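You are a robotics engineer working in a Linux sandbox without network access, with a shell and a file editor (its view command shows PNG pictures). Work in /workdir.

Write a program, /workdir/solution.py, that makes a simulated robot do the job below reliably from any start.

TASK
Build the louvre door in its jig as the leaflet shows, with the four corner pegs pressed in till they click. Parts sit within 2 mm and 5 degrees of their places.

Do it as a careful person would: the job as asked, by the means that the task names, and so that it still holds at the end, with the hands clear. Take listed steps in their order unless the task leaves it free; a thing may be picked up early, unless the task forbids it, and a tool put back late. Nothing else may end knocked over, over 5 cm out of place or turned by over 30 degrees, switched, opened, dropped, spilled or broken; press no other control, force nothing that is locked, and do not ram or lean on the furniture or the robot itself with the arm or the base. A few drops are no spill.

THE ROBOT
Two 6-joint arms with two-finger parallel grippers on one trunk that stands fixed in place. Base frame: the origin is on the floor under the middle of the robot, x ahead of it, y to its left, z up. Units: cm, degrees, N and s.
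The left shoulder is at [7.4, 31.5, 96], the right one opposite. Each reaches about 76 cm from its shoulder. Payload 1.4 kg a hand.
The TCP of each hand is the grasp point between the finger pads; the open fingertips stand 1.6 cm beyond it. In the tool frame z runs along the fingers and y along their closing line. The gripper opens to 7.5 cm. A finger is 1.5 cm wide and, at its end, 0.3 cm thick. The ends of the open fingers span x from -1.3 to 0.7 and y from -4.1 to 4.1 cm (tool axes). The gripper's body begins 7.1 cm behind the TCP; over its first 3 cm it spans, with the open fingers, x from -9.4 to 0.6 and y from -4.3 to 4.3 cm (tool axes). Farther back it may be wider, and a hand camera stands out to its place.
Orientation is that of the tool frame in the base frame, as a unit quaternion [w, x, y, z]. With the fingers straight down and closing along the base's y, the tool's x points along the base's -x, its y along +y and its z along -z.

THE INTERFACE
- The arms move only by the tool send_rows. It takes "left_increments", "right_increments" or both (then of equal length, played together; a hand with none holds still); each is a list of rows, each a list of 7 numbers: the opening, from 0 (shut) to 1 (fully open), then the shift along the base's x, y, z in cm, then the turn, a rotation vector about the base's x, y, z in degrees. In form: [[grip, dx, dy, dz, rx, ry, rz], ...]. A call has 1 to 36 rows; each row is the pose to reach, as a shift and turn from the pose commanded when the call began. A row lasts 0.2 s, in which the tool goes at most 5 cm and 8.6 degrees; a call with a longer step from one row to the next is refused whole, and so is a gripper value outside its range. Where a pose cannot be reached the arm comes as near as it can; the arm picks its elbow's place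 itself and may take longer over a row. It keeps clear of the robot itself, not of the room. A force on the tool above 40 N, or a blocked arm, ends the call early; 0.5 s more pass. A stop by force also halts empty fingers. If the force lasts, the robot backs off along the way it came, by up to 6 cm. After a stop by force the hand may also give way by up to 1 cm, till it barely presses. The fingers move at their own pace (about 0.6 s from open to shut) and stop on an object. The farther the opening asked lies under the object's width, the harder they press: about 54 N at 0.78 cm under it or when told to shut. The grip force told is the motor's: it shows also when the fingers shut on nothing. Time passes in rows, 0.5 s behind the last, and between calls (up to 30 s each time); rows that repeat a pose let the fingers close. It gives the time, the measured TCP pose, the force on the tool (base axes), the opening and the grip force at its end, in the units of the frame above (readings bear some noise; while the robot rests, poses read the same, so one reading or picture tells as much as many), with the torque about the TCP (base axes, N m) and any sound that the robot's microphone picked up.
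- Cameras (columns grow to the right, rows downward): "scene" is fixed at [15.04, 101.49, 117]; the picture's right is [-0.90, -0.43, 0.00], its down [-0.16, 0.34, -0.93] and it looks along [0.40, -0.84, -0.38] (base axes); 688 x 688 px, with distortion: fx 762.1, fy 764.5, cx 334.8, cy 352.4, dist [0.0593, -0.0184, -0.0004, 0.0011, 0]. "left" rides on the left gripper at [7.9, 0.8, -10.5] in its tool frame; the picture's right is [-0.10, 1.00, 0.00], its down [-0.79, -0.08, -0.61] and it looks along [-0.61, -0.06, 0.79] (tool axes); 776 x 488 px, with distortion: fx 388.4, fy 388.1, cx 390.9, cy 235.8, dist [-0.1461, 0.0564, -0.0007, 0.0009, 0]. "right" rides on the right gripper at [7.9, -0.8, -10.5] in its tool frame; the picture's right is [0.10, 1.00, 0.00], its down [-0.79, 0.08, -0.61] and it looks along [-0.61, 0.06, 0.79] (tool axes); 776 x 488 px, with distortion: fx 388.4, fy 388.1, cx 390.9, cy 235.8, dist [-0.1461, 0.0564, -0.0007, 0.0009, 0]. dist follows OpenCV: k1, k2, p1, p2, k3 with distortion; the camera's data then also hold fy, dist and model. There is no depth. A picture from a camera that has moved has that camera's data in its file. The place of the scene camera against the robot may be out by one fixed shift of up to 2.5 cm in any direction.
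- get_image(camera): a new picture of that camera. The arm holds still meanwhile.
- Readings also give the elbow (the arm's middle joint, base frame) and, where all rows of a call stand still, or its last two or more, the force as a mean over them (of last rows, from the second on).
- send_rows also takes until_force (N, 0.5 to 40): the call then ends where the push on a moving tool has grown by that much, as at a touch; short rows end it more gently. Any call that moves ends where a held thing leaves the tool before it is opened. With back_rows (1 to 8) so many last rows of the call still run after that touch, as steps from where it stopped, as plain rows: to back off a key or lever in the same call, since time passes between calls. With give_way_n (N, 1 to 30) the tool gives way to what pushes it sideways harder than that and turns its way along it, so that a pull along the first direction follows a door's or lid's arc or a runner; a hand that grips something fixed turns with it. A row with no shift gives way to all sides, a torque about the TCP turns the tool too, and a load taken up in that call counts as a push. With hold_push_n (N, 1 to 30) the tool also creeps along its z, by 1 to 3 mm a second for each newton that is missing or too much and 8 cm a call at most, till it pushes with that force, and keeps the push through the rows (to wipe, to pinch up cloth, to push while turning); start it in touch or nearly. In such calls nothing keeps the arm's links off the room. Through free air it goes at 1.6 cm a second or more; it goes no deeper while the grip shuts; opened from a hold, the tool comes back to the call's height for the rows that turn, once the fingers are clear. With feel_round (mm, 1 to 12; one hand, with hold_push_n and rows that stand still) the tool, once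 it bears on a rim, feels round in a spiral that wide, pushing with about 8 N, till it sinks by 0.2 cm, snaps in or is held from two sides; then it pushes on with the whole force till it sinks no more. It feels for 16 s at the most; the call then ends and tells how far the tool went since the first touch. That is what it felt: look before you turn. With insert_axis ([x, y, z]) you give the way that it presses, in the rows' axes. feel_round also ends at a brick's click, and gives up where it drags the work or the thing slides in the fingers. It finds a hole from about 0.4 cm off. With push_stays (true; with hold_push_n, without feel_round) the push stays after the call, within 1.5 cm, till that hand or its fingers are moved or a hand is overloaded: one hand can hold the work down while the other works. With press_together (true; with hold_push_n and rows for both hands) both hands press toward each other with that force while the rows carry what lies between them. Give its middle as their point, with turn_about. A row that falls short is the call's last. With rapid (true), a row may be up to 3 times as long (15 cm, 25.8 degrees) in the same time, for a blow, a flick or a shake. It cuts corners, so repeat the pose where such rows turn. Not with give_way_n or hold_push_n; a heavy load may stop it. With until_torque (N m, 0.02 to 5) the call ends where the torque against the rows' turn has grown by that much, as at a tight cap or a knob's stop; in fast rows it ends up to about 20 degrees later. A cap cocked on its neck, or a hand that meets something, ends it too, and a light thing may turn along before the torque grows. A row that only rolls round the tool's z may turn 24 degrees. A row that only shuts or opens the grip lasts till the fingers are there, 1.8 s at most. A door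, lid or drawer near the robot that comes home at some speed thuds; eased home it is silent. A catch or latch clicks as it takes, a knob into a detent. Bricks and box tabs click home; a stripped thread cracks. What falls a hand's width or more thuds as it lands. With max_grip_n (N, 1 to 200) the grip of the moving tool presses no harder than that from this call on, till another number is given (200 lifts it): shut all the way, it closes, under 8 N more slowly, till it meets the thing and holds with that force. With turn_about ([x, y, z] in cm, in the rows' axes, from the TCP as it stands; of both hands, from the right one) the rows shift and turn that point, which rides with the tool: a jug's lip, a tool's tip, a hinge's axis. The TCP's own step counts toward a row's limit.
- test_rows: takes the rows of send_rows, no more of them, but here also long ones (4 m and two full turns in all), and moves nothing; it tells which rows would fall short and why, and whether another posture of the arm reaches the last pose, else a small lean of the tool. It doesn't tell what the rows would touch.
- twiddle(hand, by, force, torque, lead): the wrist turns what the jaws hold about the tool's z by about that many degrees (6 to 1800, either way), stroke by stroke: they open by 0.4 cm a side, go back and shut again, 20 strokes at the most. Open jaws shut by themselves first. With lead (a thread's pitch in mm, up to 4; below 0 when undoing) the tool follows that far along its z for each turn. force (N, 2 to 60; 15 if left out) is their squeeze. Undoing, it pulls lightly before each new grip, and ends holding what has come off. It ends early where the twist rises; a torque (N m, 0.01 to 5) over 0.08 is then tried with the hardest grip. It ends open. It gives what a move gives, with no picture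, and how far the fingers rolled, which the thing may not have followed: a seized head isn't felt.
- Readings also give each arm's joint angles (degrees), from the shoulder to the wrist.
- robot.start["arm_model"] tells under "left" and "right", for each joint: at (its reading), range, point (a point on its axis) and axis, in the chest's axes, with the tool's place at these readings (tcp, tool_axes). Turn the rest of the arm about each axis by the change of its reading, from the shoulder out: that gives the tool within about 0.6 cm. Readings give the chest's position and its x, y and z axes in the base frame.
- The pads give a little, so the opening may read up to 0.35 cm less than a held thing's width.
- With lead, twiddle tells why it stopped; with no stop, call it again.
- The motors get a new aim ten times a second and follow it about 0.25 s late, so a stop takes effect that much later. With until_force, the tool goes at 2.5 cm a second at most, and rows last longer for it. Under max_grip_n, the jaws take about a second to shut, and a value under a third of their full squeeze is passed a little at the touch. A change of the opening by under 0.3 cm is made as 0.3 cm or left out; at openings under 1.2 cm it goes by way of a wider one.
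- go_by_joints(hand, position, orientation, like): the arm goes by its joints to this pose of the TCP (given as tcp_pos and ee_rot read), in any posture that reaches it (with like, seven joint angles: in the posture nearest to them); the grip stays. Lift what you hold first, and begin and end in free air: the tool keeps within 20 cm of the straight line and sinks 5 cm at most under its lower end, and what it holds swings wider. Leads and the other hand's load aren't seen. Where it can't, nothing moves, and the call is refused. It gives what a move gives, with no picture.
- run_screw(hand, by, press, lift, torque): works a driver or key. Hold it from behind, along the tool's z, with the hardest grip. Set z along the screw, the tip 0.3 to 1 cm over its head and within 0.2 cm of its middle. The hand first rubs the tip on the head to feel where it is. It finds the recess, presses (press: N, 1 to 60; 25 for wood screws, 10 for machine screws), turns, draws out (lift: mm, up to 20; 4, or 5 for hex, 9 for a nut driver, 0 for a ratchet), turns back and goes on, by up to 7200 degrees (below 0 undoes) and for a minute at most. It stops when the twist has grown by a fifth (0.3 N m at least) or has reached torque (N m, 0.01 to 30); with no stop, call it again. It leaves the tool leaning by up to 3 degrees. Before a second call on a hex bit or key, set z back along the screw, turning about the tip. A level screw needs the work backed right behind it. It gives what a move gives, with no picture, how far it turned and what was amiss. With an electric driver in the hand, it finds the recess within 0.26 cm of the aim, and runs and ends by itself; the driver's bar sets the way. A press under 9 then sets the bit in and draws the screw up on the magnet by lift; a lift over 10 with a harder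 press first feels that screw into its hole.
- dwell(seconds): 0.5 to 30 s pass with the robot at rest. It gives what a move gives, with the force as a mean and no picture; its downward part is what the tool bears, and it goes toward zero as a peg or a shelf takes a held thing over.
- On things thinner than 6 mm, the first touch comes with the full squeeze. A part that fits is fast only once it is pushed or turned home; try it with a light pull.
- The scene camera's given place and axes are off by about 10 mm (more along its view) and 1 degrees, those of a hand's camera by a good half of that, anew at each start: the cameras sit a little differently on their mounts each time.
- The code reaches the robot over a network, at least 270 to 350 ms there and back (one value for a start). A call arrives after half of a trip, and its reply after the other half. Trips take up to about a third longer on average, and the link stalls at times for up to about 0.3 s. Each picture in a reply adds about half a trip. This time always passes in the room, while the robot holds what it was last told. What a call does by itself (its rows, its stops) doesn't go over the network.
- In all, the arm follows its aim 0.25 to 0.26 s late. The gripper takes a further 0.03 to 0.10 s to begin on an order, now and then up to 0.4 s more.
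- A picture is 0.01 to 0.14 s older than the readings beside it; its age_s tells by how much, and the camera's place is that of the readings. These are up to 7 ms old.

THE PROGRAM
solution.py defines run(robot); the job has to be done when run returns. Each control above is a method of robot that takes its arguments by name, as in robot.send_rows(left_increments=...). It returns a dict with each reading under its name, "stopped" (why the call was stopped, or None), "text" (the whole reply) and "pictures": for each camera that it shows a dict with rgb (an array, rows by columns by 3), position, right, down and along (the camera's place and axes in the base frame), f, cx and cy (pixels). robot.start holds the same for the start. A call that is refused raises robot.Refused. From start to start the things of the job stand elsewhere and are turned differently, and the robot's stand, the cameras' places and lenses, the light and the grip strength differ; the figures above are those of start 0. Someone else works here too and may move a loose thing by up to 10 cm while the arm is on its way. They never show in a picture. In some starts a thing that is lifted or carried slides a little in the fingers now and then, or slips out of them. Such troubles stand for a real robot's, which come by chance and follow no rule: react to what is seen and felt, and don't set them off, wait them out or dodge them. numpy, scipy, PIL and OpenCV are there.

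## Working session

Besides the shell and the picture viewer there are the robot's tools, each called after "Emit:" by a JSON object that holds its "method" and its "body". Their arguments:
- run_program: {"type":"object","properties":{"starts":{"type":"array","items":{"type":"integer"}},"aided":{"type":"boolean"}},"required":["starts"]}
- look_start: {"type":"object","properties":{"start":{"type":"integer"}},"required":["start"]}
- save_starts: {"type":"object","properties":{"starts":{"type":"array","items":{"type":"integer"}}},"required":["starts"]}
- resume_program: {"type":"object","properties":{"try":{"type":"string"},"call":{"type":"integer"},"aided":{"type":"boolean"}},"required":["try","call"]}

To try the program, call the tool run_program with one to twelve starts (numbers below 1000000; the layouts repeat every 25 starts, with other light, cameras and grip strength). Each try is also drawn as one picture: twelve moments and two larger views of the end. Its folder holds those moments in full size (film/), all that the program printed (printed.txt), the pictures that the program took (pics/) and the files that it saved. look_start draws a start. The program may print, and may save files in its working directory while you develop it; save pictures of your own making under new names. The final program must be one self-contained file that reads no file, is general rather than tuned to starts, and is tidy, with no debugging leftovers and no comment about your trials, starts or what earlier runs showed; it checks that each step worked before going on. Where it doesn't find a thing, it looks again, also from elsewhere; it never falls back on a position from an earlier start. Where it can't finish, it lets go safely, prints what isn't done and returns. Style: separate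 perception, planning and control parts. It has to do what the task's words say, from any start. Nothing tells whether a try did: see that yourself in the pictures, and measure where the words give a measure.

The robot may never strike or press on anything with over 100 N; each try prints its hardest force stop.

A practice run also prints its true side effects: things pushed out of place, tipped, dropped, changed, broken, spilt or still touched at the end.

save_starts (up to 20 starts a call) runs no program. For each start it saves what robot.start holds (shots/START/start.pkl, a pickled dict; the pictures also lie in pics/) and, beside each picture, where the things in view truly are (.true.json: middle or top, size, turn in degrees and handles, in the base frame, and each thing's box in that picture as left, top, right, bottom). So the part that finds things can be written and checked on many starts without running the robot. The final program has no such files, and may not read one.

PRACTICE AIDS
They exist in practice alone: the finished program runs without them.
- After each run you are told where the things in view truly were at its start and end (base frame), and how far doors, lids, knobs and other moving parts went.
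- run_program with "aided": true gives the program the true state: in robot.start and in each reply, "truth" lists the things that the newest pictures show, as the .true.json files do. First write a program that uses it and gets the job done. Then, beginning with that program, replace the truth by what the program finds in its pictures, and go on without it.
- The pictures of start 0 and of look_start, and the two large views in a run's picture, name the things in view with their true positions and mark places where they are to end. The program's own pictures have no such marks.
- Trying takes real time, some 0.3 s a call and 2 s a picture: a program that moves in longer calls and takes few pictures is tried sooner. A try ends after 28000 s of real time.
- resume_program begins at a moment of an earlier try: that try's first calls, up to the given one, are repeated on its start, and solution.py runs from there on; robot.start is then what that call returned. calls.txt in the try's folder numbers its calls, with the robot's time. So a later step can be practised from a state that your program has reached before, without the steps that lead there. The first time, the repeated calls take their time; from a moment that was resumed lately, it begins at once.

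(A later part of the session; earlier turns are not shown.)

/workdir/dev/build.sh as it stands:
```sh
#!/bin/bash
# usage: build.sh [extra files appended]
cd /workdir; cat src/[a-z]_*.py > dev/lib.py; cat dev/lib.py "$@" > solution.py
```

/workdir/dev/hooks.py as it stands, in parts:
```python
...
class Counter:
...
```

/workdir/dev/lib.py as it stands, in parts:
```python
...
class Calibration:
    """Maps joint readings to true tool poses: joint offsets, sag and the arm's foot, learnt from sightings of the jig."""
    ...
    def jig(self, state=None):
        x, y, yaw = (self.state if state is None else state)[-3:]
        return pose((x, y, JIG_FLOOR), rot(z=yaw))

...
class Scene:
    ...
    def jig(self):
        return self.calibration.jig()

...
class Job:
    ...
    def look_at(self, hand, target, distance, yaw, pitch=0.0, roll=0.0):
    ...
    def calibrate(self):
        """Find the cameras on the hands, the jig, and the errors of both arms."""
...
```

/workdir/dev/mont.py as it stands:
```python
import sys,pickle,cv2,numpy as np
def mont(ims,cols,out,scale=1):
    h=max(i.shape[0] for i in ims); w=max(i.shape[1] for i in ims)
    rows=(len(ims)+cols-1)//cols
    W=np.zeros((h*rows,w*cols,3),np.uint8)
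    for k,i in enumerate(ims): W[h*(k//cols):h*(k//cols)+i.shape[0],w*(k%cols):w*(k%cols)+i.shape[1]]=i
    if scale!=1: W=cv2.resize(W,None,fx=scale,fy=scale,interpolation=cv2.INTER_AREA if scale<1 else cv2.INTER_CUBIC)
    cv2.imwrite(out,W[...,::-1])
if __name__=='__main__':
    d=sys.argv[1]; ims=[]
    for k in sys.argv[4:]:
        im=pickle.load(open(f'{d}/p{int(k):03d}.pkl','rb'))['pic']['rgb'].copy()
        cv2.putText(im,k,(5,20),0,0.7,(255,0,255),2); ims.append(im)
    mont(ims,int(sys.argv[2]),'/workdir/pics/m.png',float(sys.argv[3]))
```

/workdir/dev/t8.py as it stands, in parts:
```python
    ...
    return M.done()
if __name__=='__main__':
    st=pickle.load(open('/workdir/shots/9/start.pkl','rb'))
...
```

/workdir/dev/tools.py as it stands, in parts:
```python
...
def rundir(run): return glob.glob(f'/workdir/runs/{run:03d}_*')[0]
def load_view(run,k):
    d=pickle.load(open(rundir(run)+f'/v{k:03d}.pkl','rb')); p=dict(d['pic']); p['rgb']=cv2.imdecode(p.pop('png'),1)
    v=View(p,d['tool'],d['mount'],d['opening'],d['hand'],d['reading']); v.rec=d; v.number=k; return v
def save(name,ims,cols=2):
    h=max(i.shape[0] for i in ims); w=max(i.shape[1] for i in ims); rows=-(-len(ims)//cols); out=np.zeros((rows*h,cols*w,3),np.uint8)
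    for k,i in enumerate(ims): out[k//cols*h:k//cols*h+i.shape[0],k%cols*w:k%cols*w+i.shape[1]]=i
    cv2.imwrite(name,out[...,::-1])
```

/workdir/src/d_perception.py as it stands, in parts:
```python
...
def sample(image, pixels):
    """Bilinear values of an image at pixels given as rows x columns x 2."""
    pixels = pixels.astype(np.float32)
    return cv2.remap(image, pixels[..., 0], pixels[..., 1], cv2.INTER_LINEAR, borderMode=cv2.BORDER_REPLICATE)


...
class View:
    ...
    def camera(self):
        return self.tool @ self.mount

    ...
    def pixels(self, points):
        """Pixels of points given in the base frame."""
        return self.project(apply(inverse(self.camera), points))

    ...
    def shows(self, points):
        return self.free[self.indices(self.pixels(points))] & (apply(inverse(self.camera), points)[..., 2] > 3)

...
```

View /tmp/a.png

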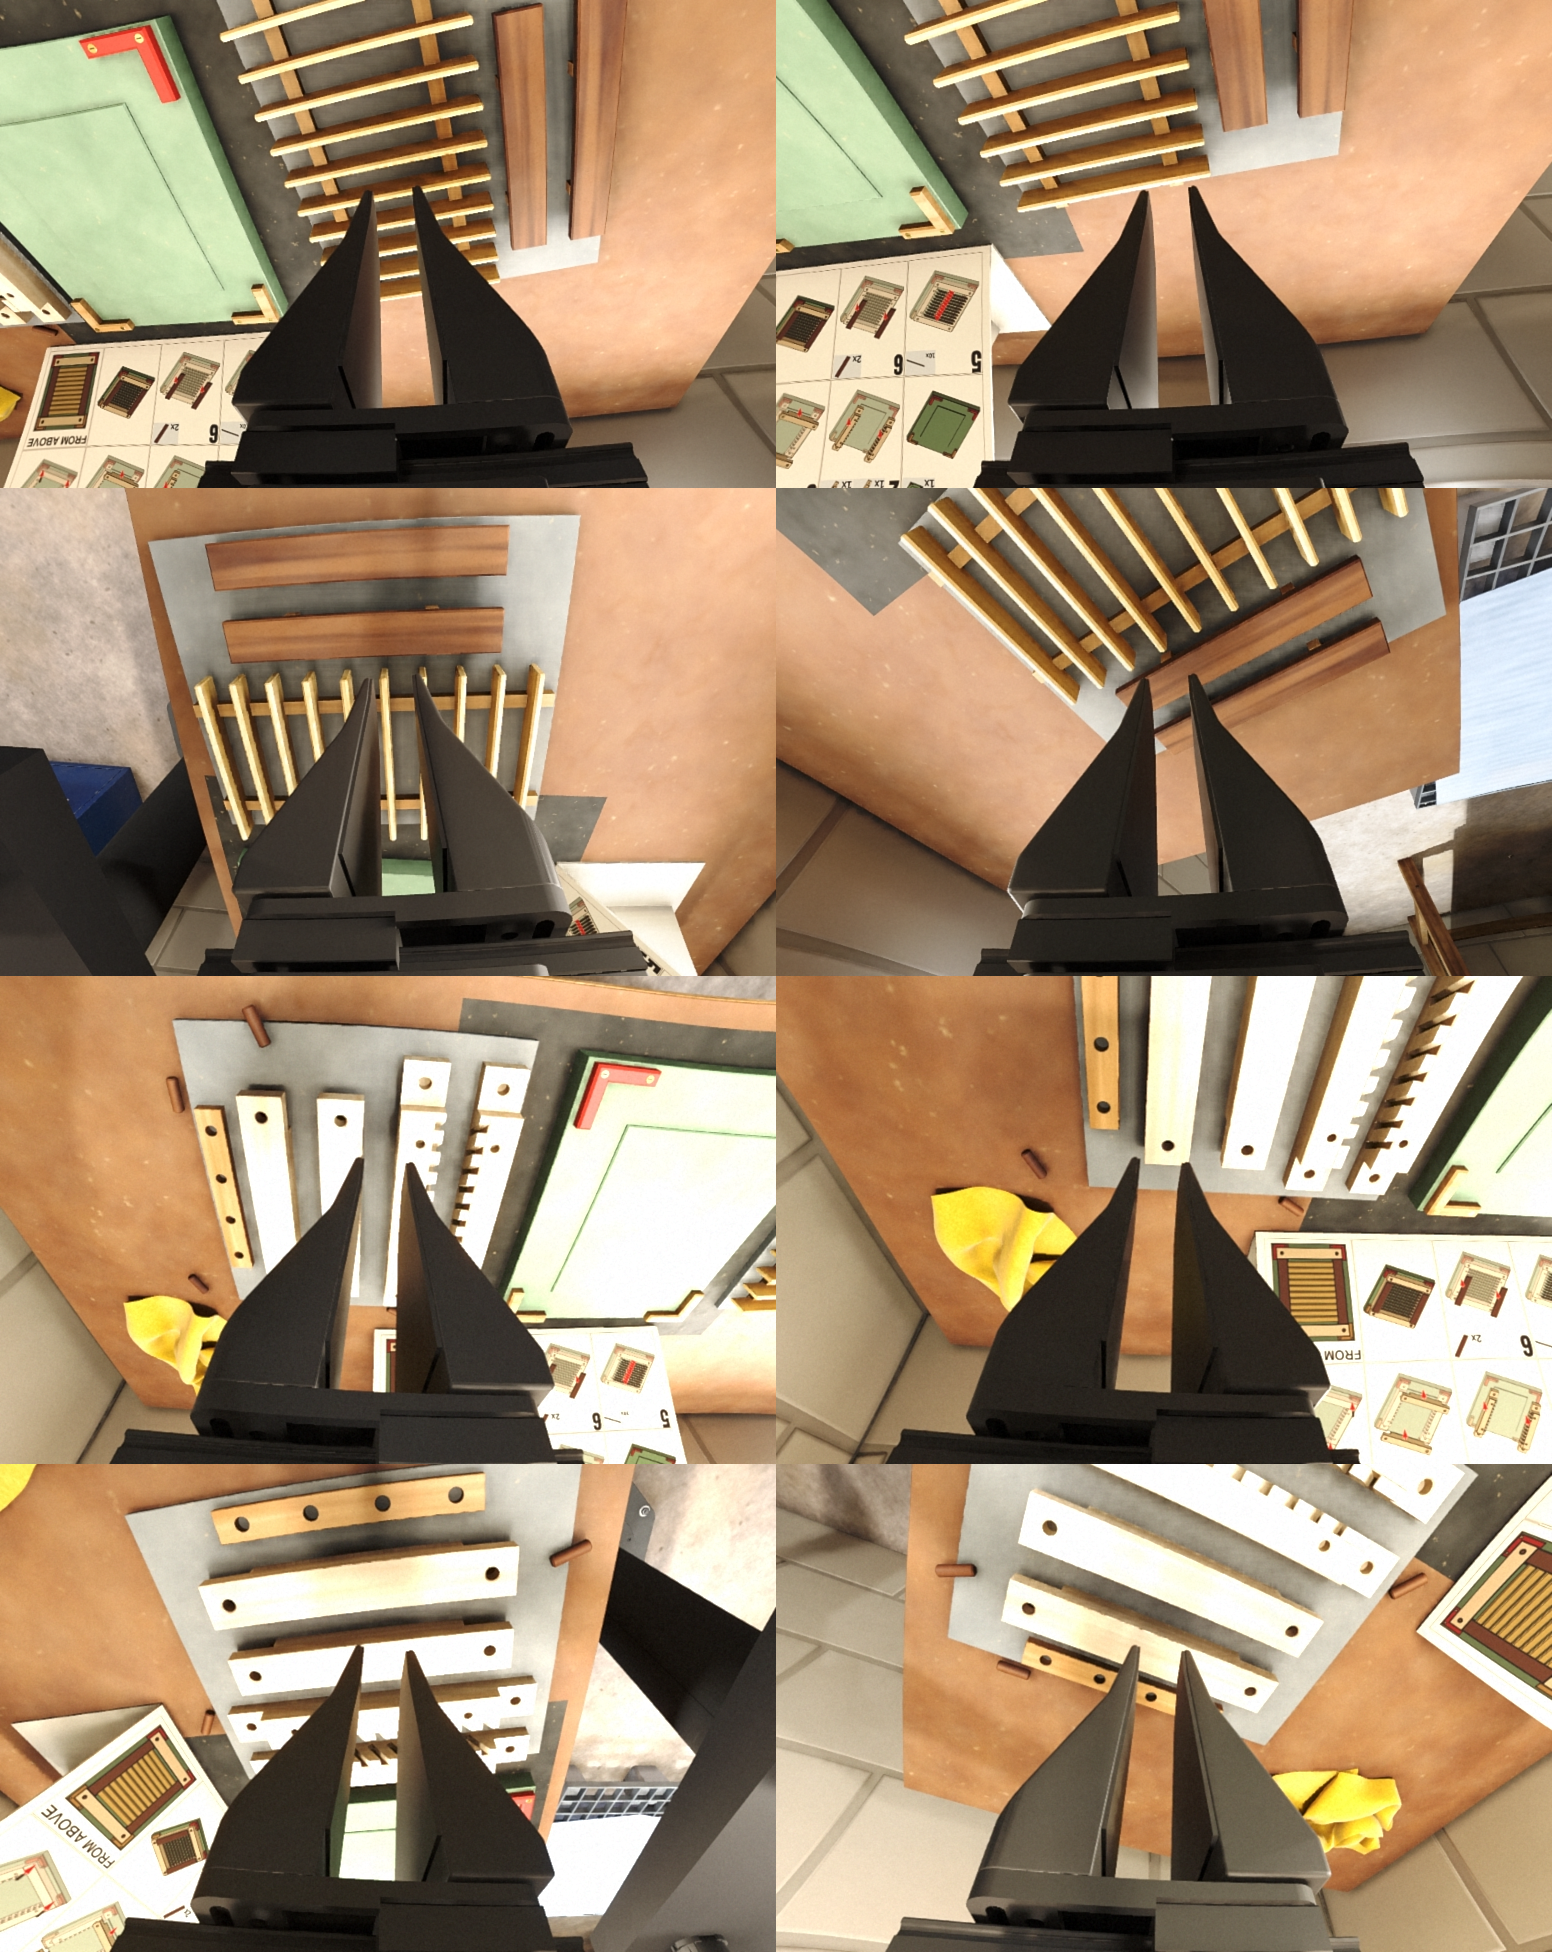

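```bash
cd /workdir && cat > dev/x2.py <<'EOF'
VERBOSE=False
MEAS=[]
_cl=Calibration.learn
def cl(self,hand,joints,t,cov): MEAS.append((hand,joints,t,cov)); return _cl(self,hand,joints,t,cov)
Calibration.learn=cl
def run(robot):
    robot=Counter(robot); job=Job(robot); job.calibrate(); print('red',round(job.scene.red_at_foot),job.calibration.state[-3:])
    pickle.dump(MEAS,open('meas.pkl','wb'))
    x,y=job.scene.jig[:2,3]
    for hand,dx,dy,d,yaw,pitch in (('left',-10,32,34,0,0),('left',6,32,34,0,0),('left',0,44,32,-80,0),('left',0,25,30,-80,0),
                                   ('right',-15,-22,34,0,0),('right',0,-22,34,0,0),('right',14,-22,34,0,10),('right',14,-45,34,0,10),('right',0,-45,34,0,0),('right',-15,-45,34,0,0),
                                   ('right',0,-36,32,80,0),('right',0,-22,28,80,10)):
        try: v=job.look_at(hand,(max(x+dx,24),y+dy,76),d,yaw,pitch)
        except Trouble as e: print(hand,dx,dy,e)
EOF
dev/build.sh dev/hooks.py dev/x2.py
```

```text
(no output)
```

Emit:
{"method": "run_program", "body": {"starts": [0,1,3,5,8,9,10,13,18,19,23,24], "aided": true}}

```text
start 0: the program ran to its end; ended at 106 s after 52 calls; force stops 0; side effects: none; picture: runs/009_start0/film.png
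truly, at the start (base frame, cm): louvre jig middle [48.6, 13.2, 75.8], turned 93.0 degrees; left slotted stile middle [52.5, -5.5, 76.3], turned -90.0 degrees; lapped rail middle [52.5, -18.5, 76.3], turned 0.0 degrees; cover strip middle [50.2, 60.4, 76.0], turned -88.0 degrees; right slotted stile middle [52.5, -11.9, 76.3], turned -90.0 degrees; lapped rail middle [52.5, -24.9, 76.3], turned 0.0 degrees; cover strip middle [50.4, 54.6, 76.0], turned -88.0 degrees; louvre slat middle [36.8, 42.2, 76.4], turned -88.0 degrees; louvre slat middle [39.9, 42.3, 76.4], turned -88.0 degrees; louvre slat middle [43.0, 42.5, 76.4], turned -88.0 degrees; louvre slat middle [46.1, 42.6, 76.4], turned -88.0 degrees; louvre slat middle [49.2, 42.7, 76.4], turned -88.0 degrees; louvre slat middle [52.3, 42.8, 76.4], turned -88.0 degrees; louvre slat middle [55.4, 42.9, 76.4], turned -88.0 degrees; louvre slat middle [58.5, 43.0, 76.4], turned -88.0 degrees; louvre slat middle [61.6, 43.1, 76.4], turned -88.0 degrees
truly, at the end (base frame, cm): louvre jig middle [48.6, 13.2, 75.8], turned 93.0 degrees; left slotted stile middle [52.5, -5.5, 76.3], turned -90.0 degrees; lapped rail middle [52.5, -18.5, 76.3], turned 0.0 degrees; cover strip middle [50.2, 60.4, 76.0], turned -88.0 degrees; right slotted stile middle [52.5, -11.9, 76.3], turned -90.0 degrees; lapped rail middle [52.5, -24.9, 76.3], turned 0.0 degrees; cover strip middle [50.4, 54.6, 76.0], turned -88.0 degrees; louvre slat middle [36.8, 42.2, 76.4], turned -88.0 degrees; louvre slat middle [39.9, 42.3, 76.4], turned -88.0 degrees; louvre slat middle [43.0, 42.5, 76.4], turned -88.0 degrees; louvre slat middle [46.1, 42.6, 76.4], turned -88.0 degrees; louvre slat middle [49.2, 42.7, 76.4], turned -88.0 degrees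; louvre slat middle [52.3, 42.8, 76.4], turned -88.0 degrees; louvre slat middle [55.4, 42.9, 76.4], turned -88.0 degrees; louvre slat middle [58.5, 43.0, 76.4], turned -88.0 degrees; louvre slat middle [61.6, 43.1, 76.4], turned -88.0 degrees
red -21 [ 48.63  14.33 184.2 ]

start 1: the program ran to its end; ended at 98 s after 52 calls; force stops 0; side effects: none; picture: runs/009_start1/film.png
truly, at the start (base frame, cm): louvre jig middle [42.5, 14.0, 75.8], turned -90.0 degrees; left slotted stile middle [41.6, -4.7, 76.3], turned -87.0 degrees; lapped rail middle [39.5, -17.2, 76.3], turned -175.0 degrees; cover strip middle [48.2, 61.1, 75.7], turned 99.0 degrees; right slotted stile middle [41.9, -11.1, 76.3], turned -87.0 degrees; lapped rail middle [42.7, -24.0, 76.3], turned 3.0 degrees; cover strip middle [41.0, 53.3, 76.0], turned -92.0 degrees; louvre slat middle [26.7, 41.9, 76.4], turned -92.0 degrees; louvre slat middle [29.8, 41.8, 76.4], turned -92.0 degrees; louvre slat middle [32.9, 41.7, 76.4], turned -92.0 degrees; louvre slat middle [36.0, 41.6, 76.4], turned -92.0 degrees; louvre slat middle [39.1, 41.5, 76.4], turned -92.0 degrees; louvre slat middle [42.1, 41.4, 76.4], turned -92.0 degrees; louvre slat middle [45.2, 41.2, 76.4], turned -92.0 degrees; louvre slat middle [48.3, 41.1, 76.4], turned -92.0 degrees; louvre slat middle [51.4, 41.0, 76.4], turned -92.0 degrees
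truly, at the end (base frame, cm): louvre jig middle [42.5, 14.0, 75.8], turned -90.0 degrees; left slotted stile middle [41.6, -4.7, 76.3], turned -87.0 degrees; lapped rail middle [39.5, -17.2, 76.3], turned -175.0 degrees; cover strip middle [48.2, 61.1, 75.7], turned 99.0 degrees; right slotted stile middle [41.9, -11.1, 76.3], turned -87.0 degrees; lapped rail middle [42.7, -24.0, 76.3], turned 3.0 degrees; cover strip middle [41.0, 53.3, 76.0], turned -92.0 degrees; louvre slat middle [26.7, 41.9, 76.4], turned -92.0 degrees; louvre slat middle [29.8, 41.8, 76.4], turned -92.0 degrees; louvre slat middle [32.9, 41.7, 76.4], turned -92.0 degrees; louvre slat middle [36.0, 41.6, 76.4], turned -92.0 degrees; louvre slat middle [39.1, 41.5, 76.4], turned -92.0 degrees; louvre slat middle [42.1, 41.4, 76.4], turned -92.0 degrees; louvre slat middle [45.2, 41.2, 76.4], turned -92.0 degrees; louvre slat middle [48.3, 41.1, 76.4], turned -92.0 degrees; louvre slat middle [51.4, 41.0, 76.4], turned -92.0 degrees
red 27 [41.35 14.28  0.32]

start 3: the program ran to its end; ended at 101 s after 52 calls; force stops 0; side effects: none; picture: runs/009_start3/film.png
truly, at the start (base frame, cm): louvre jig middle [47.5, 14.0, 75.8], turned -90.0 degrees; left slotted stile middle [47.5, -5.5, 76.3], turned -90.0 degrees; lapped rail middle [47.5, -18.5, 76.3], turned 0.0 degrees; cover strip middle [45.6, 60.1, 76.0], turned -87.0 degrees; right slotted stile middle [47.5, -11.9, 76.3], turned -90.0 degrees; lapped rail middle [47.5, -24.9, 76.3], turned 0.0 degrees; cover strip middle [45.8, 54.3, 76.0], turned -87.0 degrees; louvre slat middle [32.5, 41.8, 76.4], turned -87.0 degrees; louvre slat middle [35.6, 41.9, 76.4], turned -87.0 degrees; louvre slat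 middle [38.7, 42.1, 76.4], turned -87.0 degrees; louvre slat middle [41.8, 42.2, 76.4], turned -87.0 degrees; louvre slat middle [44.8, 42.4, 76.4], turned -87.0 degrees; louvre slat middle [47.9, 42.5, 76.4], turned -87.0 degrees; louvre slat middle [51.0, 42.7, 76.4], turned -87.0 degrees; louvre slat middle [54.1, 42.8, 76.4], turned -87.0 degrees; louvre slat middle [57.2, 42.9, 76.4], turned -87.0 degrees
truly, at the end (base frame, cm): louvre jig middle [47.5, 14.0, 75.8], turned -90.0 degrees; left slotted stile middle [47.5, -5.5, 76.3], turned -90.0 degrees; lapped rail middle [47.5, -18.5, 76.3], turned 0.0 degrees; cover strip middle [45.6, 60.1, 76.0], turned -87.0 degrees; right slotted stile middle [47.5, -11.9, 76.3], turned -90.0 degrees; lapped rail middle [47.5, -24.9, 76.3], turned 0.0 degrees; cover strip middle [45.8, 54.3, 76.0], turned -87.0 degrees; louvre slat middle [32.5, 41.8, 76.4], turned -87.0 degrees; louvre slat middle [35.6, 41.9, 76.4], turned -87.0 degrees; louvre slat middle [38.7, 42.1, 76.4], turned -87.0 degrees; louvre slat middle [41.8, 42.2, 76.4], turned -87.0 degrees; louvre slat middle [44.8, 42.4, 76.4], turned -87.0 degrees; louvre slat middle [47.9, 42.5, 76.4], turned -87.0 degrees; louvre slat middle [51.0, 42.7, 76.4], turned -87.0 degrees; louvre slat middle [54.1, 42.8, 76.4], turned -87.0 degrees; louvre slat middle [57.2, 42.9, 76.4], turned -87.0 degrees
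red 23 [47.8  13.67 -0.06]

start 5: the program ran to its end; ended at 98 s after 52 calls; force stops 0; side effects: none; picture: runs/009_start5/film.png
truly, at the start (base frame, cm): louvre jig middle [47.5, -1.0, 75.8], turned -90.0 degrees; left slotted stile middle [47.5, -20.5, 76.3], turned -90.0 degrees; lapped rail middle [47.5, -33.5, 76.3], turned 0.0 degrees; cover strip middle [45.1, 41.4, 76.0], turned -89.0 degrees; right slotted stile middle [47.5, -26.9, 76.3], turned -90.0 degrees; lapped rail middle [47.5, -39.9, 76.3], turned 0.0 degrees; cover strip middle [45.2, 35.6, 76.0], turned -89.0 degrees; louvre slat middle [31.4, 23.6, 76.4], turned -89.0 degrees; louvre slat middle [34.5, 23.6, 76.4], turned -89.0 degrees; louvre slat middle [37.6, 23.6, 76.4], turned -89.0 degrees; louvre slat middle [40.7, 23.7, 76.4], turned -89.0 degrees; louvre slat middle [43.8, 23.7, 76.4], turned -89.0 degrees; louvre slat middle [46.9, 23.7, 76.4], turned -89.0 degrees; louvre slat middle [50.0, 23.8, 76.4], turned -89.0 degrees; louvre slat middle [53.1, 23.8, 76.4], turned -89.0 degrees; louvre slat middle [56.2, 23.8, 76.4], turned -89.0 degrees
truly, at the end (base frame, cm): louvre jig middle [47.5, -1.0, 75.8], turned -90.0 degrees; left slotted stile middle [47.5, -20.5, 76.3], turned -90.0 degrees; lapped rail middle [47.5, -33.5, 76.3], turned 0.0 degrees; cover strip middle [45.1, 41.4, 76.0], turned -89.0 degrees; right slotted stile middle [47.5, -26.9, 76.3], turned -90.0 degrees; lapped rail middle [47.5, -39.9, 76.3], turned 0.0 degrees; cover strip middle [45.2, 35.6, 76.0], turned -89.0 degrees; louvre slat middle [31.4, 23.6, 76.4], turned -89.0 degrees; louvre slat middle [34.5, 23.6, 76.4], turned -89.0 degrees; louvre slat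 middle [37.6, 23.6, 76.4], turned -89.0 degrees; louvre slat middle [40.7, 23.7, 76.4], turned -89.0 degrees; louvre slat middle [43.8, 23.7, 76.4], turned -89.0 degrees; louvre slat middle [46.9, 23.7, 76.4], turned -89.0 degrees; louvre slat middle [50.0, 23.8, 76.4], turned -89.0 degrees; louvre slat middle [53.1, 23.8, 76.4], turned -89.0 degrees; louvre slat middle [56.2, 23.8, 76.4], turned -89.0 degrees
red 27 [47.22 -0.75  0.3 ]

start 8: the program ran to its end; ended at 104 s after 52 calls; force stops 0; side effects: none; picture: runs/009_start8/film.png
truly, at the start (base frame, cm): louvre jig middle [32.5, 14.0, 75.8], turned -90.0 degrees; left slotted stile middle [32.2, -4.8, 76.3], turned -90.0 degrees; lapped rail middle [32.3, -17.8, 76.3], turned 0.0 degrees; cover strip middle [21.7, 61.1, 74.9], turned -81.0 degrees; right slotted stile middle [32.2, -11.2, 76.3], turned -90.0 degrees; lapped rail middle [32.3, -24.2, 76.3], turned 0.0 degrees; cover strip middle [31.1, 53.0, 76.0], turned -82.0 degrees; louvre slat middle [18.8, 39.3, 76.4], turned -82.0 degrees; louvre slat middle [21.9, 39.8, 76.4], turned -82.0 degrees; louvre slat middle [25.0, 40.2, 76.4], turned -82.0 degrees; louvre slat middle [28.1, 40.6, 76.4], turned -82.0 degrees; louvre slat middle [31.1, 41.0, 76.4], turned -82.0 degrees; louvre slat middle [34.2, 41.4, 76.4], turned -82.0 degrees; louvre slat middle [37.3, 41.8, 76.4], turned -82.0 degrees; louvre slat middle [40.3, 42.2, 76.4], turned -82.0 degrees; louvre slat middle [43.4, 42.6, 76.4], turned -82.0 degrees
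truly, at the end (base frame, cm): louvre jig middle [32.5, 14.0, 75.8], turned -90.0 degrees; left slotted stile middle [32.2, -4.8, 76.3], turned -90.0 degrees; lapped rail middle [32.3, -17.8, 76.3], turned 0.0 degrees; cover strip middle [21.7, 61.1, 74.9], turned -81.0 degrees; right slotted stile middle [32.2, -11.2, 76.3], turned -90.0 degrees; lapped rail middle [32.3, -24.2, 76.3], turned 0.0 degrees; cover strip middle [31.1, 53.0, 76.0], turned -82.0 degrees; louvre slat middle [18.8, 39.3, 76.4], turned -82.0 degrees; louvre slat middle [21.9, 39.8, 76.4], turned -82.0 degrees; louvre slat middle [25.0, 40.2, 76.4], turned -82.0 degrees; louvre slat middle [28.1, 40.6, 76.4], turned -82.0 degrees; louvre slat middle [31.1, 41.0, 76.4], turned -82.0 degrees; louvre slat middle [34.2, 41.4, 76.4], turned -82.0 degrees; louvre slat middle [37.3, 41.8, 76.4], turned -82.0 degrees; louvre slat middle [40.3, 42.2, 76.4], turned -82.0 degrees; louvre slat middle [43.4, 42.6, 76.4], turned -82.0 degrees
red 27 [32.67 13.85 -0.5 ]

start 9: the program ran to its end; ended at 99 s after 52 calls; force stops 0; side effects: none; picture: runs/009_start9/film.png
truly, at the start (base frame, cm): louvre jig middle [42.5, 4.0, 75.8], turned -90.0 degrees; left slotted stile middle [42.5, -15.5, 76.3], turned -90.0 degrees; lapped rail middle [42.5, -28.5, 76.3], turned 0.0 degrees; cover strip middle [34.8, 53.9, 75.0], turned -88.0 degrees; right slotted stile middle [42.5, -21.9, 76.3], turned -90.0 degrees; lapped rail middle [47.7, -35.7, 76.3], turned -179.0 degrees; cover strip middle [40.3, 41.7, 76.0], turned -90.0 degrees; louvre slat middle [26.3, 29.9, 76.4], turned -90.0 degrees; louvre slat middle [29.4, 29.9, 76.4], turned -90.0 degrees; louvre slat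 middle [32.5, 29.9, 76.4], turned -90.0 degrees; louvre slat middle [35.6, 29.8, 76.4], turned -90.0 degrees; louvre slat middle [38.7, 29.8, 76.4], turned -90.0 degrees; louvre slat middle [41.8, 29.8, 76.4], turned -90.0 degrees; louvre slat middle [44.9, 29.8, 76.4], turned -90.0 degrees; louvre slat middle [48.0, 29.8, 76.4], turned -90.0 degrees; louvre slat middle [51.1, 29.7, 76.4], turned -90.0 degrees
truly, at the end (base frame, cm): louvre jig middle [42.5, 4.0, 75.8], turned -90.0 degrees; left slotted stile middle [42.5, -15.5, 76.3], turned -90.0 degrees; lapped rail middle [42.5, -28.5, 76.3], turned 0.0 degrees; cover strip middle [34.8, 53.9, 75.0], turned -88.0 degrees; right slotted stile middle [42.5, -21.9, 76.3], turned -90.0 degrees; lapped rail middle [47.7, -35.7, 76.3], turned -179.0 degrees; cover strip middle [40.3, 41.7, 76.0], turned -90.0 degrees; louvre slat middle [26.3, 29.9, 76.4], turned -90.0 degrees; louvre slat middle [29.4, 29.9, 76.4], turned -90.0 degrees; louvre slat middle [32.5, 29.9, 76.4], turned -90.0 degrees; louvre slat middle [35.6, 29.8, 76.4], turned -90.0 degrees; louvre slat middle [38.7, 29.8, 76.4], turned -90.0 degrees; louvre slat middle [41.8, 29.8, 76.4], turned -90.0 degrees; louvre slat middle [44.9, 29.8, 76.4], turned -90.0 degrees; louvre slat middle [48.0, 29.8, 76.4], turned -90.0 degrees; louvre slat middle [51.1, 29.7, 76.4], turned -90.0 degrees
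red 28 [42.94  3.63 -0.8 ]

start 10: the program ran to its end; ended at 123 s after 56 calls; force stops 0; side effects: none; picture: runs/009_start10/film.png
truly, at the start (base frame, cm): louvre jig middle [37.5, 9.0, 75.8], turned -90.0 degrees; left slotted stile middle [37.5, -10.5, 76.3], turned -90.0 degrees; lapped rail middle [37.5, -23.5, 76.3], turned 0.0 degrees; cover strip middle [37.0, 54.0, 76.0], turned -90.0 degrees; right slotted stile middle [34.2, -16.2, 76.3], turned 93.0 degrees; lapped rail middle [37.5, -29.9, 76.3], turned 0.0 degrees; cover strip middle [37.0, 48.2, 76.0], turned -90.0 degrees; louvre slat middle [23.0, 36.3, 76.4], turned -90.0 degrees; louvre slat middle [26.1, 36.3, 76.4], turned -90.0 degrees; louvre slat middle [29.2, 36.3, 76.4], turned -90.0 degrees; louvre slat middle [32.3, 36.3, 76.4], turned -90.0 degrees; louvre slat middle [35.4, 36.3, 76.4], turned -90.0 degrees; louvre slat middle [38.5, 36.3, 76.4], turned -90.0 degrees; louvre slat middle [41.6, 36.3, 76.4], turned -90.0 degrees; louvre slat middle [44.7, 36.3, 76.4], turned -90.0 degrees; louvre slat middle [47.8, 36.3, 76.4], turned -90.0 degrees
truly, at the end (base frame, cm): louvre jig middle [37.5, 9.0, 75.8], turned -90.0 degrees; left slotted stile middle [37.5, -10.5, 76.3], turned -90.0 degrees; lapped rail middle [37.5, -23.5, 76.3], turned 0.0 degrees; cover strip middle [37.0, 54.0, 76.0], turned -90.0 degrees; right slotted stile middle [34.2, -16.2, 76.3], turned 93.0 degrees; lapped rail middle [37.5, -29.9, 76.3], turned 0.0 degrees; cover strip middle [37.0, 48.2, 76.0], turned -90.0 degrees; louvre slat middle [23.0, 36.3, 76.4], turned -90.0 degrees; louvre slat middle [26.1, 36.3, 76.4], turned -90.0 degrees; louvre slat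 middle [29.2, 36.3, 76.4], turned -90.0 degrees; louvre slat middle [32.3, 36.3, 76.4], turned -90.0 degrees; louvre slat middle [35.4, 36.3, 76.4], turned -90.0 degrees; louvre slat middle [38.5, 36.3, 76.4], turned -90.0 degrees; louvre slat middle [41.6, 36.3, 76.4], turned -90.0 degrees; louvre slat middle [44.7, 36.3, 76.4], turned -90.0 degrees; louvre slat middle [47.8, 36.3, 76.4], turned -90.0 degrees
red 25 [38.12  9.22 -0.25]

start 13: the program ran to its end; ended at 102 s after 52 calls; force stops 0; side effects: none; picture: runs/009_start13/film.png
truly, at the start (base frame, cm): louvre jig middle [52.5, 4.0, 75.8], turned -90.0 degrees; left slotted stile middle [52.5, -15.5, 76.3], turned -90.0 degrees; lapped rail middle [52.5, -28.5, 76.3], turned 0.0 degrees; cover strip middle [53.3, 49.9, 76.0], turned -89.0 degrees; right slotted stile middle [52.5, -21.9, 76.3], turned -90.0 degrees; lapped rail middle [52.5, -34.9, 76.3], turned 0.0 degrees; cover strip middle [53.4, 44.1, 76.0], turned -89.0 degrees; louvre slat middle [39.6, 32.0, 76.4], turned -89.0 degrees; louvre slat middle [42.7, 32.0, 76.4], turned -89.0 degrees; louvre slat middle [45.8, 32.1, 76.4], turned -89.0 degrees; louvre slat middle [48.9, 32.1, 76.4], turned -89.0 degrees; louvre slat middle [52.0, 32.2, 76.4], turned -89.0 degrees; louvre slat middle [55.1, 32.2, 76.4], turned -89.0 degrees; louvre slat middle [58.2, 32.3, 76.4], turned -89.0 degrees; louvre slat middle [61.3, 32.3, 76.4], turned -89.0 degrees; louvre slat middle [64.4, 32.4, 76.4], turned -89.0 degrees
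truly, at the end (base frame, cm): louvre jig middle [52.5, 4.0, 75.8], turned -90.0 degrees; left slotted stile middle [52.5, -15.5, 76.3], turned -90.0 degrees; lapped rail middle [52.5, -28.5, 76.3], turned 0.0 degrees; cover strip middle [53.3, 49.9, 76.0], turned -89.0 degrees; right slotted stile middle [52.5, -21.9, 76.3], turned -90.0 degrees; lapped rail middle [52.5, -34.9, 76.3], turned 0.0 degrees; cover strip middle [53.4, 44.1, 76.0], turned -89.0 degrees; louvre slat middle [39.6, 32.0, 76.4], turned -89.0 degrees; louvre slat middle [42.7, 32.0, 76.4], turned -89.0 degrees; louvre slat middle [45.8, 32.1, 76.4], turned -89.0 degrees; louvre slat middle [48.9, 32.1, 76.4], turned -89.0 degrees; louvre slat middle [52.0, 32.2, 76.4], turned -89.0 degrees; louvre slat middle [55.1, 32.2, 76.4], turned -89.0 degrees; louvre slat middle [58.2, 32.3, 76.4], turned -89.0 degrees; louvre slat middle [61.3, 32.3, 76.4], turned -89.0 degrees; louvre slat middle [64.4, 32.4, 76.4], turned -89.0 degrees
red 25 [51.62  3.73 -0.4 ]

start 18: the program ran to its end; ended at 99 s after 52 calls; force stops 0; side effects: none; picture: runs/009_start18/film.png
truly, at the start (base frame, cm): louvre jig middle [52.5, -1.0, 75.8], turned -90.0 degrees; left slotted stile middle [52.5, -21.5, 76.3], turned -89.0 degrees; lapped rail middle [52.8, -34.5, 76.3], turned 1.0 degrees; cover strip middle [52.5, 42.8, 76.0], turned -95.0 degrees; right slotted stile middle [52.6, -27.9, 76.3], turned -89.0 degrees; lapped rail middle [52.9, -40.9, 76.3], turned 1.0 degrees; cover strip middle [52.0, 37.0, 76.0], turned -95.0 degrees; louvre slat middle [37.0, 26.4, 76.4], turned -95.0 degrees; louvre slat middle [40.1, 26.1, 76.4], turned -95.0 degrees; louvre slat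 middle [43.2, 25.8, 76.4], turned -95.0 degrees; louvre slat middle [46.3, 25.6, 76.4], turned -95.0 degrees; louvre slat middle [49.4, 25.3, 76.4], turned -95.0 degrees; louvre slat middle [52.5, 25.0, 76.4], turned -95.0 degrees; louvre slat middle [55.5, 24.8, 76.4], turned -95.0 degrees; louvre slat middle [58.6, 24.5, 76.4], turned -95.0 degrees; louvre slat middle [61.7, 24.2, 76.4], turned -95.0 degrees
truly, at the end (base frame, cm): louvre jig middle [52.5, -1.0, 75.8], turned -90.0 degrees; left slotted stile middle [52.5, -21.5, 76.3], turned -89.0 degrees; lapped rail middle [52.8, -34.5, 76.3], turned 1.0 degrees; cover strip middle [52.5, 42.8, 76.0], turned -95.0 degrees; right slotted stile middle [52.6, -27.9, 76.3], turned -89.0 degrees; lapped rail middle [52.9, -40.9, 76.3], turned 1.0 degrees; cover strip middle [52.0, 37.0, 76.0], turned -95.0 degrees; louvre slat middle [37.0, 26.4, 76.4], turned -95.0 degrees; louvre slat middle [40.1, 26.1, 76.4], turned -95.0 degrees; louvre slat middle [43.2, 25.8, 76.4], turned -95.0 degrees; louvre slat middle [46.3, 25.6, 76.4], turned -95.0 degrees; louvre slat middle [49.4, 25.3, 76.4], turned -95.0 degrees; louvre slat middle [52.5, 25.0, 76.4], turned -95.0 degrees; louvre slat middle [55.5, 24.8, 76.4], turned -95.0 degrees; louvre slat middle [58.6, 24.5, 76.4], turned -95.0 degrees; louvre slat middle [61.7, 24.2, 76.4], turned -95.0 degrees
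red 23 [51.66 -1.08 -0.51]

start 19: the program ran to its end; ended at 101 s after 52 calls; force stops 0; side effects: none; picture: runs/009_start19/film.png
truly, at the start (base frame, cm): louvre jig middle [42.5, 14.0, 75.8], turned -90.0 degrees; left slotted stile middle [42.2, -4.5, 76.3], turned -92.0 degrees; lapped rail middle [43.9, -20.3, 76.3], turned -8.0 degrees; cover strip middle [30.7, 58.0, 75.6], turned -125.0 degrees; right slotted stile middle [42.0, -10.9, 76.3], turned -92.0 degrees; lapped rail middle [34.7, -36.9, 75.4], turned -10.0 degrees; cover strip middle [54.3, 52.7, 75.6], turned -87.0 degrees; louvre slat middle [28.5, 39.4, 76.4], turned -87.0 degrees; louvre slat middle [31.6, 39.6, 76.4], turned -87.0 degrees; louvre slat middle [34.7, 39.7, 76.4], turned -87.0 degrees; louvre slat middle [37.8, 39.9, 76.4], turned -87.0 degrees; louvre slat middle [40.9, 40.1, 76.4], turned -87.0 degrees; louvre slat middle [44.0, 40.2, 76.4], turned -87.0 degrees; louvre slat middle [47.1, 40.4, 76.4], turned -87.0 degrees; louvre slat middle [50.2, 40.6, 76.4], turned -87.0 degrees; louvre slat middle [53.3, 40.7, 76.4], turned -87.0 degrees
truly, at the end (base frame, cm): louvre jig middle [42.5, 14.0, 75.8], turned -90.0 degrees; left slotted stile middle [42.2, -4.5, 76.3], turned -92.0 degrees; lapped rail middle [43.9, -20.3, 76.3], turned -8.0 degrees; cover strip middle [30.7, 58.0, 75.6], turned -125.0 degrees; right slotted stile middle [42.0, -10.9, 76.3], turned -92.0 degrees; lapped rail middle [34.7, -36.9, 75.4], turned -10.0 degrees; cover strip middle [54.3, 52.7, 75.6], turned -87.0 degrees; louvre slat middle [28.5, 39.4, 76.4], turned -87.0 degrees; louvre slat middle [31.6, 39.6, 76.4], turned -87.0 degrees; louvre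 slat middle [34.7, 39.7, 76.4], turned -87.0 degrees; louvre slat middle [37.8, 39.9, 76.4], turned -87.0 degrees; louvre slat middle [40.9, 40.1, 76.4], turned -87.0 degrees; louvre slat middle [44.0, 40.2, 76.4], turned -87.0 degrees; louvre slat middle [47.1, 40.4, 76.4], turned -87.0 degrees; louvre slat middle [50.2, 40.6, 76.4], turned -87.0 degrees; louvre slat middle [53.3, 40.7, 76.4], turned -87.0 degrees
red 29 [43.84 14.22 -0.14]

start 23: the program ran to its end; ended at 102 s after 52 calls; force stops 0; side effects: none; picture: runs/009_start23/film.png
truly, at the start (base frame, cm): louvre jig middle [47.5, 14.0, 75.8], turned -90.0 degrees; left slotted stile middle [48.3, -4.4, 76.3], turned -90.0 degrees; lapped rail middle [48.4, -17.4, 76.3], turned 0.0 degrees; cover strip middle [53.1, 58.1, 76.0], turned 102.0 degrees; right slotted stile middle [48.3, -10.8, 76.3], turned -90.0 degrees; lapped rail middle [48.4, -23.8, 76.3], turned 0.0 degrees; cover strip middle [46.5, 51.5, 76.0], turned -86.0 degrees; louvre slat middle [33.4, 38.7, 76.4], turned -86.0 degrees; louvre slat middle [36.4, 38.9, 76.4], turned -86.0 degrees; louvre slat middle [39.5, 39.1, 76.4], turned -86.0 degrees; louvre slat middle [42.6, 39.3, 76.4], turned -86.0 degrees; louvre slat middle [45.7, 39.5, 76.4], turned -86.0 degrees; louvre slat middle [48.8, 39.7, 76.4], turned -86.0 degrees; louvre slat middle [51.9, 39.9, 76.4], turned -86.0 degrees; louvre slat middle [55.0, 40.1, 76.4], turned -86.0 degrees; louvre slat middle [58.1, 40.3, 76.4], turned -86.0 degrees
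truly, at the end (base frame, cm): louvre jig middle [47.5, 14.0, 75.8], turned -90.0 degrees; left slotted stile middle [48.3, -4.4, 76.3], turned -90.0 degrees; lapped rail middle [48.4, -17.4, 76.3], turned 0.0 degrees; cover strip middle [53.1, 58.1, 76.0], turned 102.0 degrees; right slotted stile middle [48.3, -10.8, 76.3], turned -90.0 degrees; lapped rail middle [48.4, -23.8, 76.3], turned 0.0 degrees; cover strip middle [46.5, 51.5, 76.0], turned -86.0 degrees; louvre slat middle [33.4, 38.7, 76.4], turned -86.0 degrees; louvre slat middle [36.4, 38.9, 76.4], turned -86.0 degrees; louvre slat middle [39.5, 39.1, 76.4], turned -86.0 degrees; louvre slat middle [42.6, 39.3, 76.4], turned -86.0 degrees; louvre slat middle [45.7, 39.5, 76.4], turned -86.0 degrees; louvre slat middle [48.8, 39.7, 76.4], turned -86.0 degrees; louvre slat middle [51.9, 39.9, 76.4], turned -86.0 degrees; louvre slat middle [55.0, 40.1, 76.4], turned -86.0 degrees; louvre slat middle [58.1, 40.3, 76.4], turned -86.0 degrees
red 24 [46.99 14.45  0.29]

start 24: the program ran to its end; ended at 101 s after 52 calls; force stops 0; side effects: none; picture: runs/009_start24/film.png
truly, at the start (base frame, cm): louvre jig middle [32.5, 4.0, 75.8], turned -90.0 degrees; left slotted stile middle [32.5, -15.5, 76.3], turned -90.0 degrees; lapped rail middle [32.5, -28.5, 76.3], turned 0.0 degrees; cover strip middle [30.6, 48.9, 75.8], turned -74.0 degrees; right slotted stile middle [32.5, -21.9, 76.3], turned -90.0 degrees; cover strip middle [33.1, 41.6, 76.0], turned -90.0 degrees; louvre slat middle [19.1, 29.8, 76.4], turned -90.0 degrees; louvre slat middle [22.2, 29.8, 76.4], turned -90.0 degrees; louvre slat middle [25.3, 29.7, 76.4], turned -90.0 degrees; louvre slat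 middle [28.4, 29.7, 76.4], turned -90.0 degrees; louvre slat middle [31.5, 29.7, 76.4], turned -90.0 degrees; louvre slat middle [34.6, 29.7, 76.4], turned -90.0 degrees; louvre slat middle [37.7, 29.7, 76.4], turned -90.0 degrees; louvre slat middle [40.8, 29.6, 76.4], turned -90.0 degrees; louvre slat middle [43.9, 29.6, 76.4], turned -90.0 degrees; louvre slat middle [47.0, 29.6, 76.4], turned -90.0 degrees
truly, at the end (base frame, cm): louvre jig middle [32.5, 4.0, 75.8], turned -90.0 degrees; left slotted stile middle [32.5, -15.5, 76.3], turned -90.0 degrees; lapped rail middle [32.5, -28.5, 76.3], turned 0.0 degrees; cover strip middle [30.6, 48.9, 75.8], turned -74.0 degrees; right slotted stile middle [32.5, -21.9, 76.3], turned -90.0 degrees; cover strip middle [33.1, 41.6, 76.0], turned -90.0 degrees; louvre slat middle [19.1, 29.8, 76.4], turned -90.0 degrees; louvre slat middle [22.2, 29.8, 76.4], turned -90.0 degrees; louvre slat middle [25.3, 29.7, 76.4], turned -90.0 degrees; louvre slat middle [28.4, 29.7, 76.4], turned -90.0 degrees; louvre slat middle [31.5, 29.7, 76.4], turned -90.0 degrees; louvre slat middle [34.6, 29.7, 76.4], turned -90.0 degrees; louvre slat middle [37.7, 29.7, 76.4], turned -90.0 degrees; louvre slat middle [40.8, 29.6, 76.4], turned -90.0 degrees; louvre slat middle [43.9, 29.6, 76.4], turned -90.0 degrees; louvre slat middle [47.0, 29.6, 76.4], turned -90.0 degrees
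red 28 [31.92  4.12  0.52]
```

```bash
cd /workdir/dev && sed -i 's|^def rundir(run).*|def rundir(run): return glob.glob(f"/workdir/runs/{run:03d}_*")[0] if isinstance(run,int) else f"/workdir/runs/{run[0]:03d}_start{run[1]}"|' tools.py && cat > t14.py <<'EOF'
from tools import *
def topdown(views,z=74.6,s=5.5):
    ys=np.arange(75,-68,-1/s); xs=np.arange(80,10,-1/s)
    G=np.stack([*np.meshgrid(xs,ys,indexing='ij'),np.full((len(xs),len(ys)),z)],-1)
    out=np.zeros(G.shape,np.uint8); best=np.zeros(G.shape[:2])
    for v in views:
        px=v.pixels(G); d=G-v.camera[:3,3]; r=np.linalg.norm(d,axis=2); q=v.shows(G)*(-d[...,2]/r)**2/r
        c=sample(v.rgb,px); m=q>best; out[m]=c[m]; best[m]=q[m]
    return out
if __name__=='__main__':
  ims=[]
  for s in map(int,sys.argv[1:]):
    n=len(glob.glob(rundir((9,s))+'/v*.pkl'))
    im=topdown([load_view((9,s),k) for k in range(n-12,n)]); cv2.putText(im,str(s),(5,25),0,1,(255,0,255),2); ims.append(im)
  save('/tmp/a.png',ims,2)
EOF
python3 t14.py 0 1 3 5 8 9 10 13 18 19 23 24
```

```text
(no output)
```

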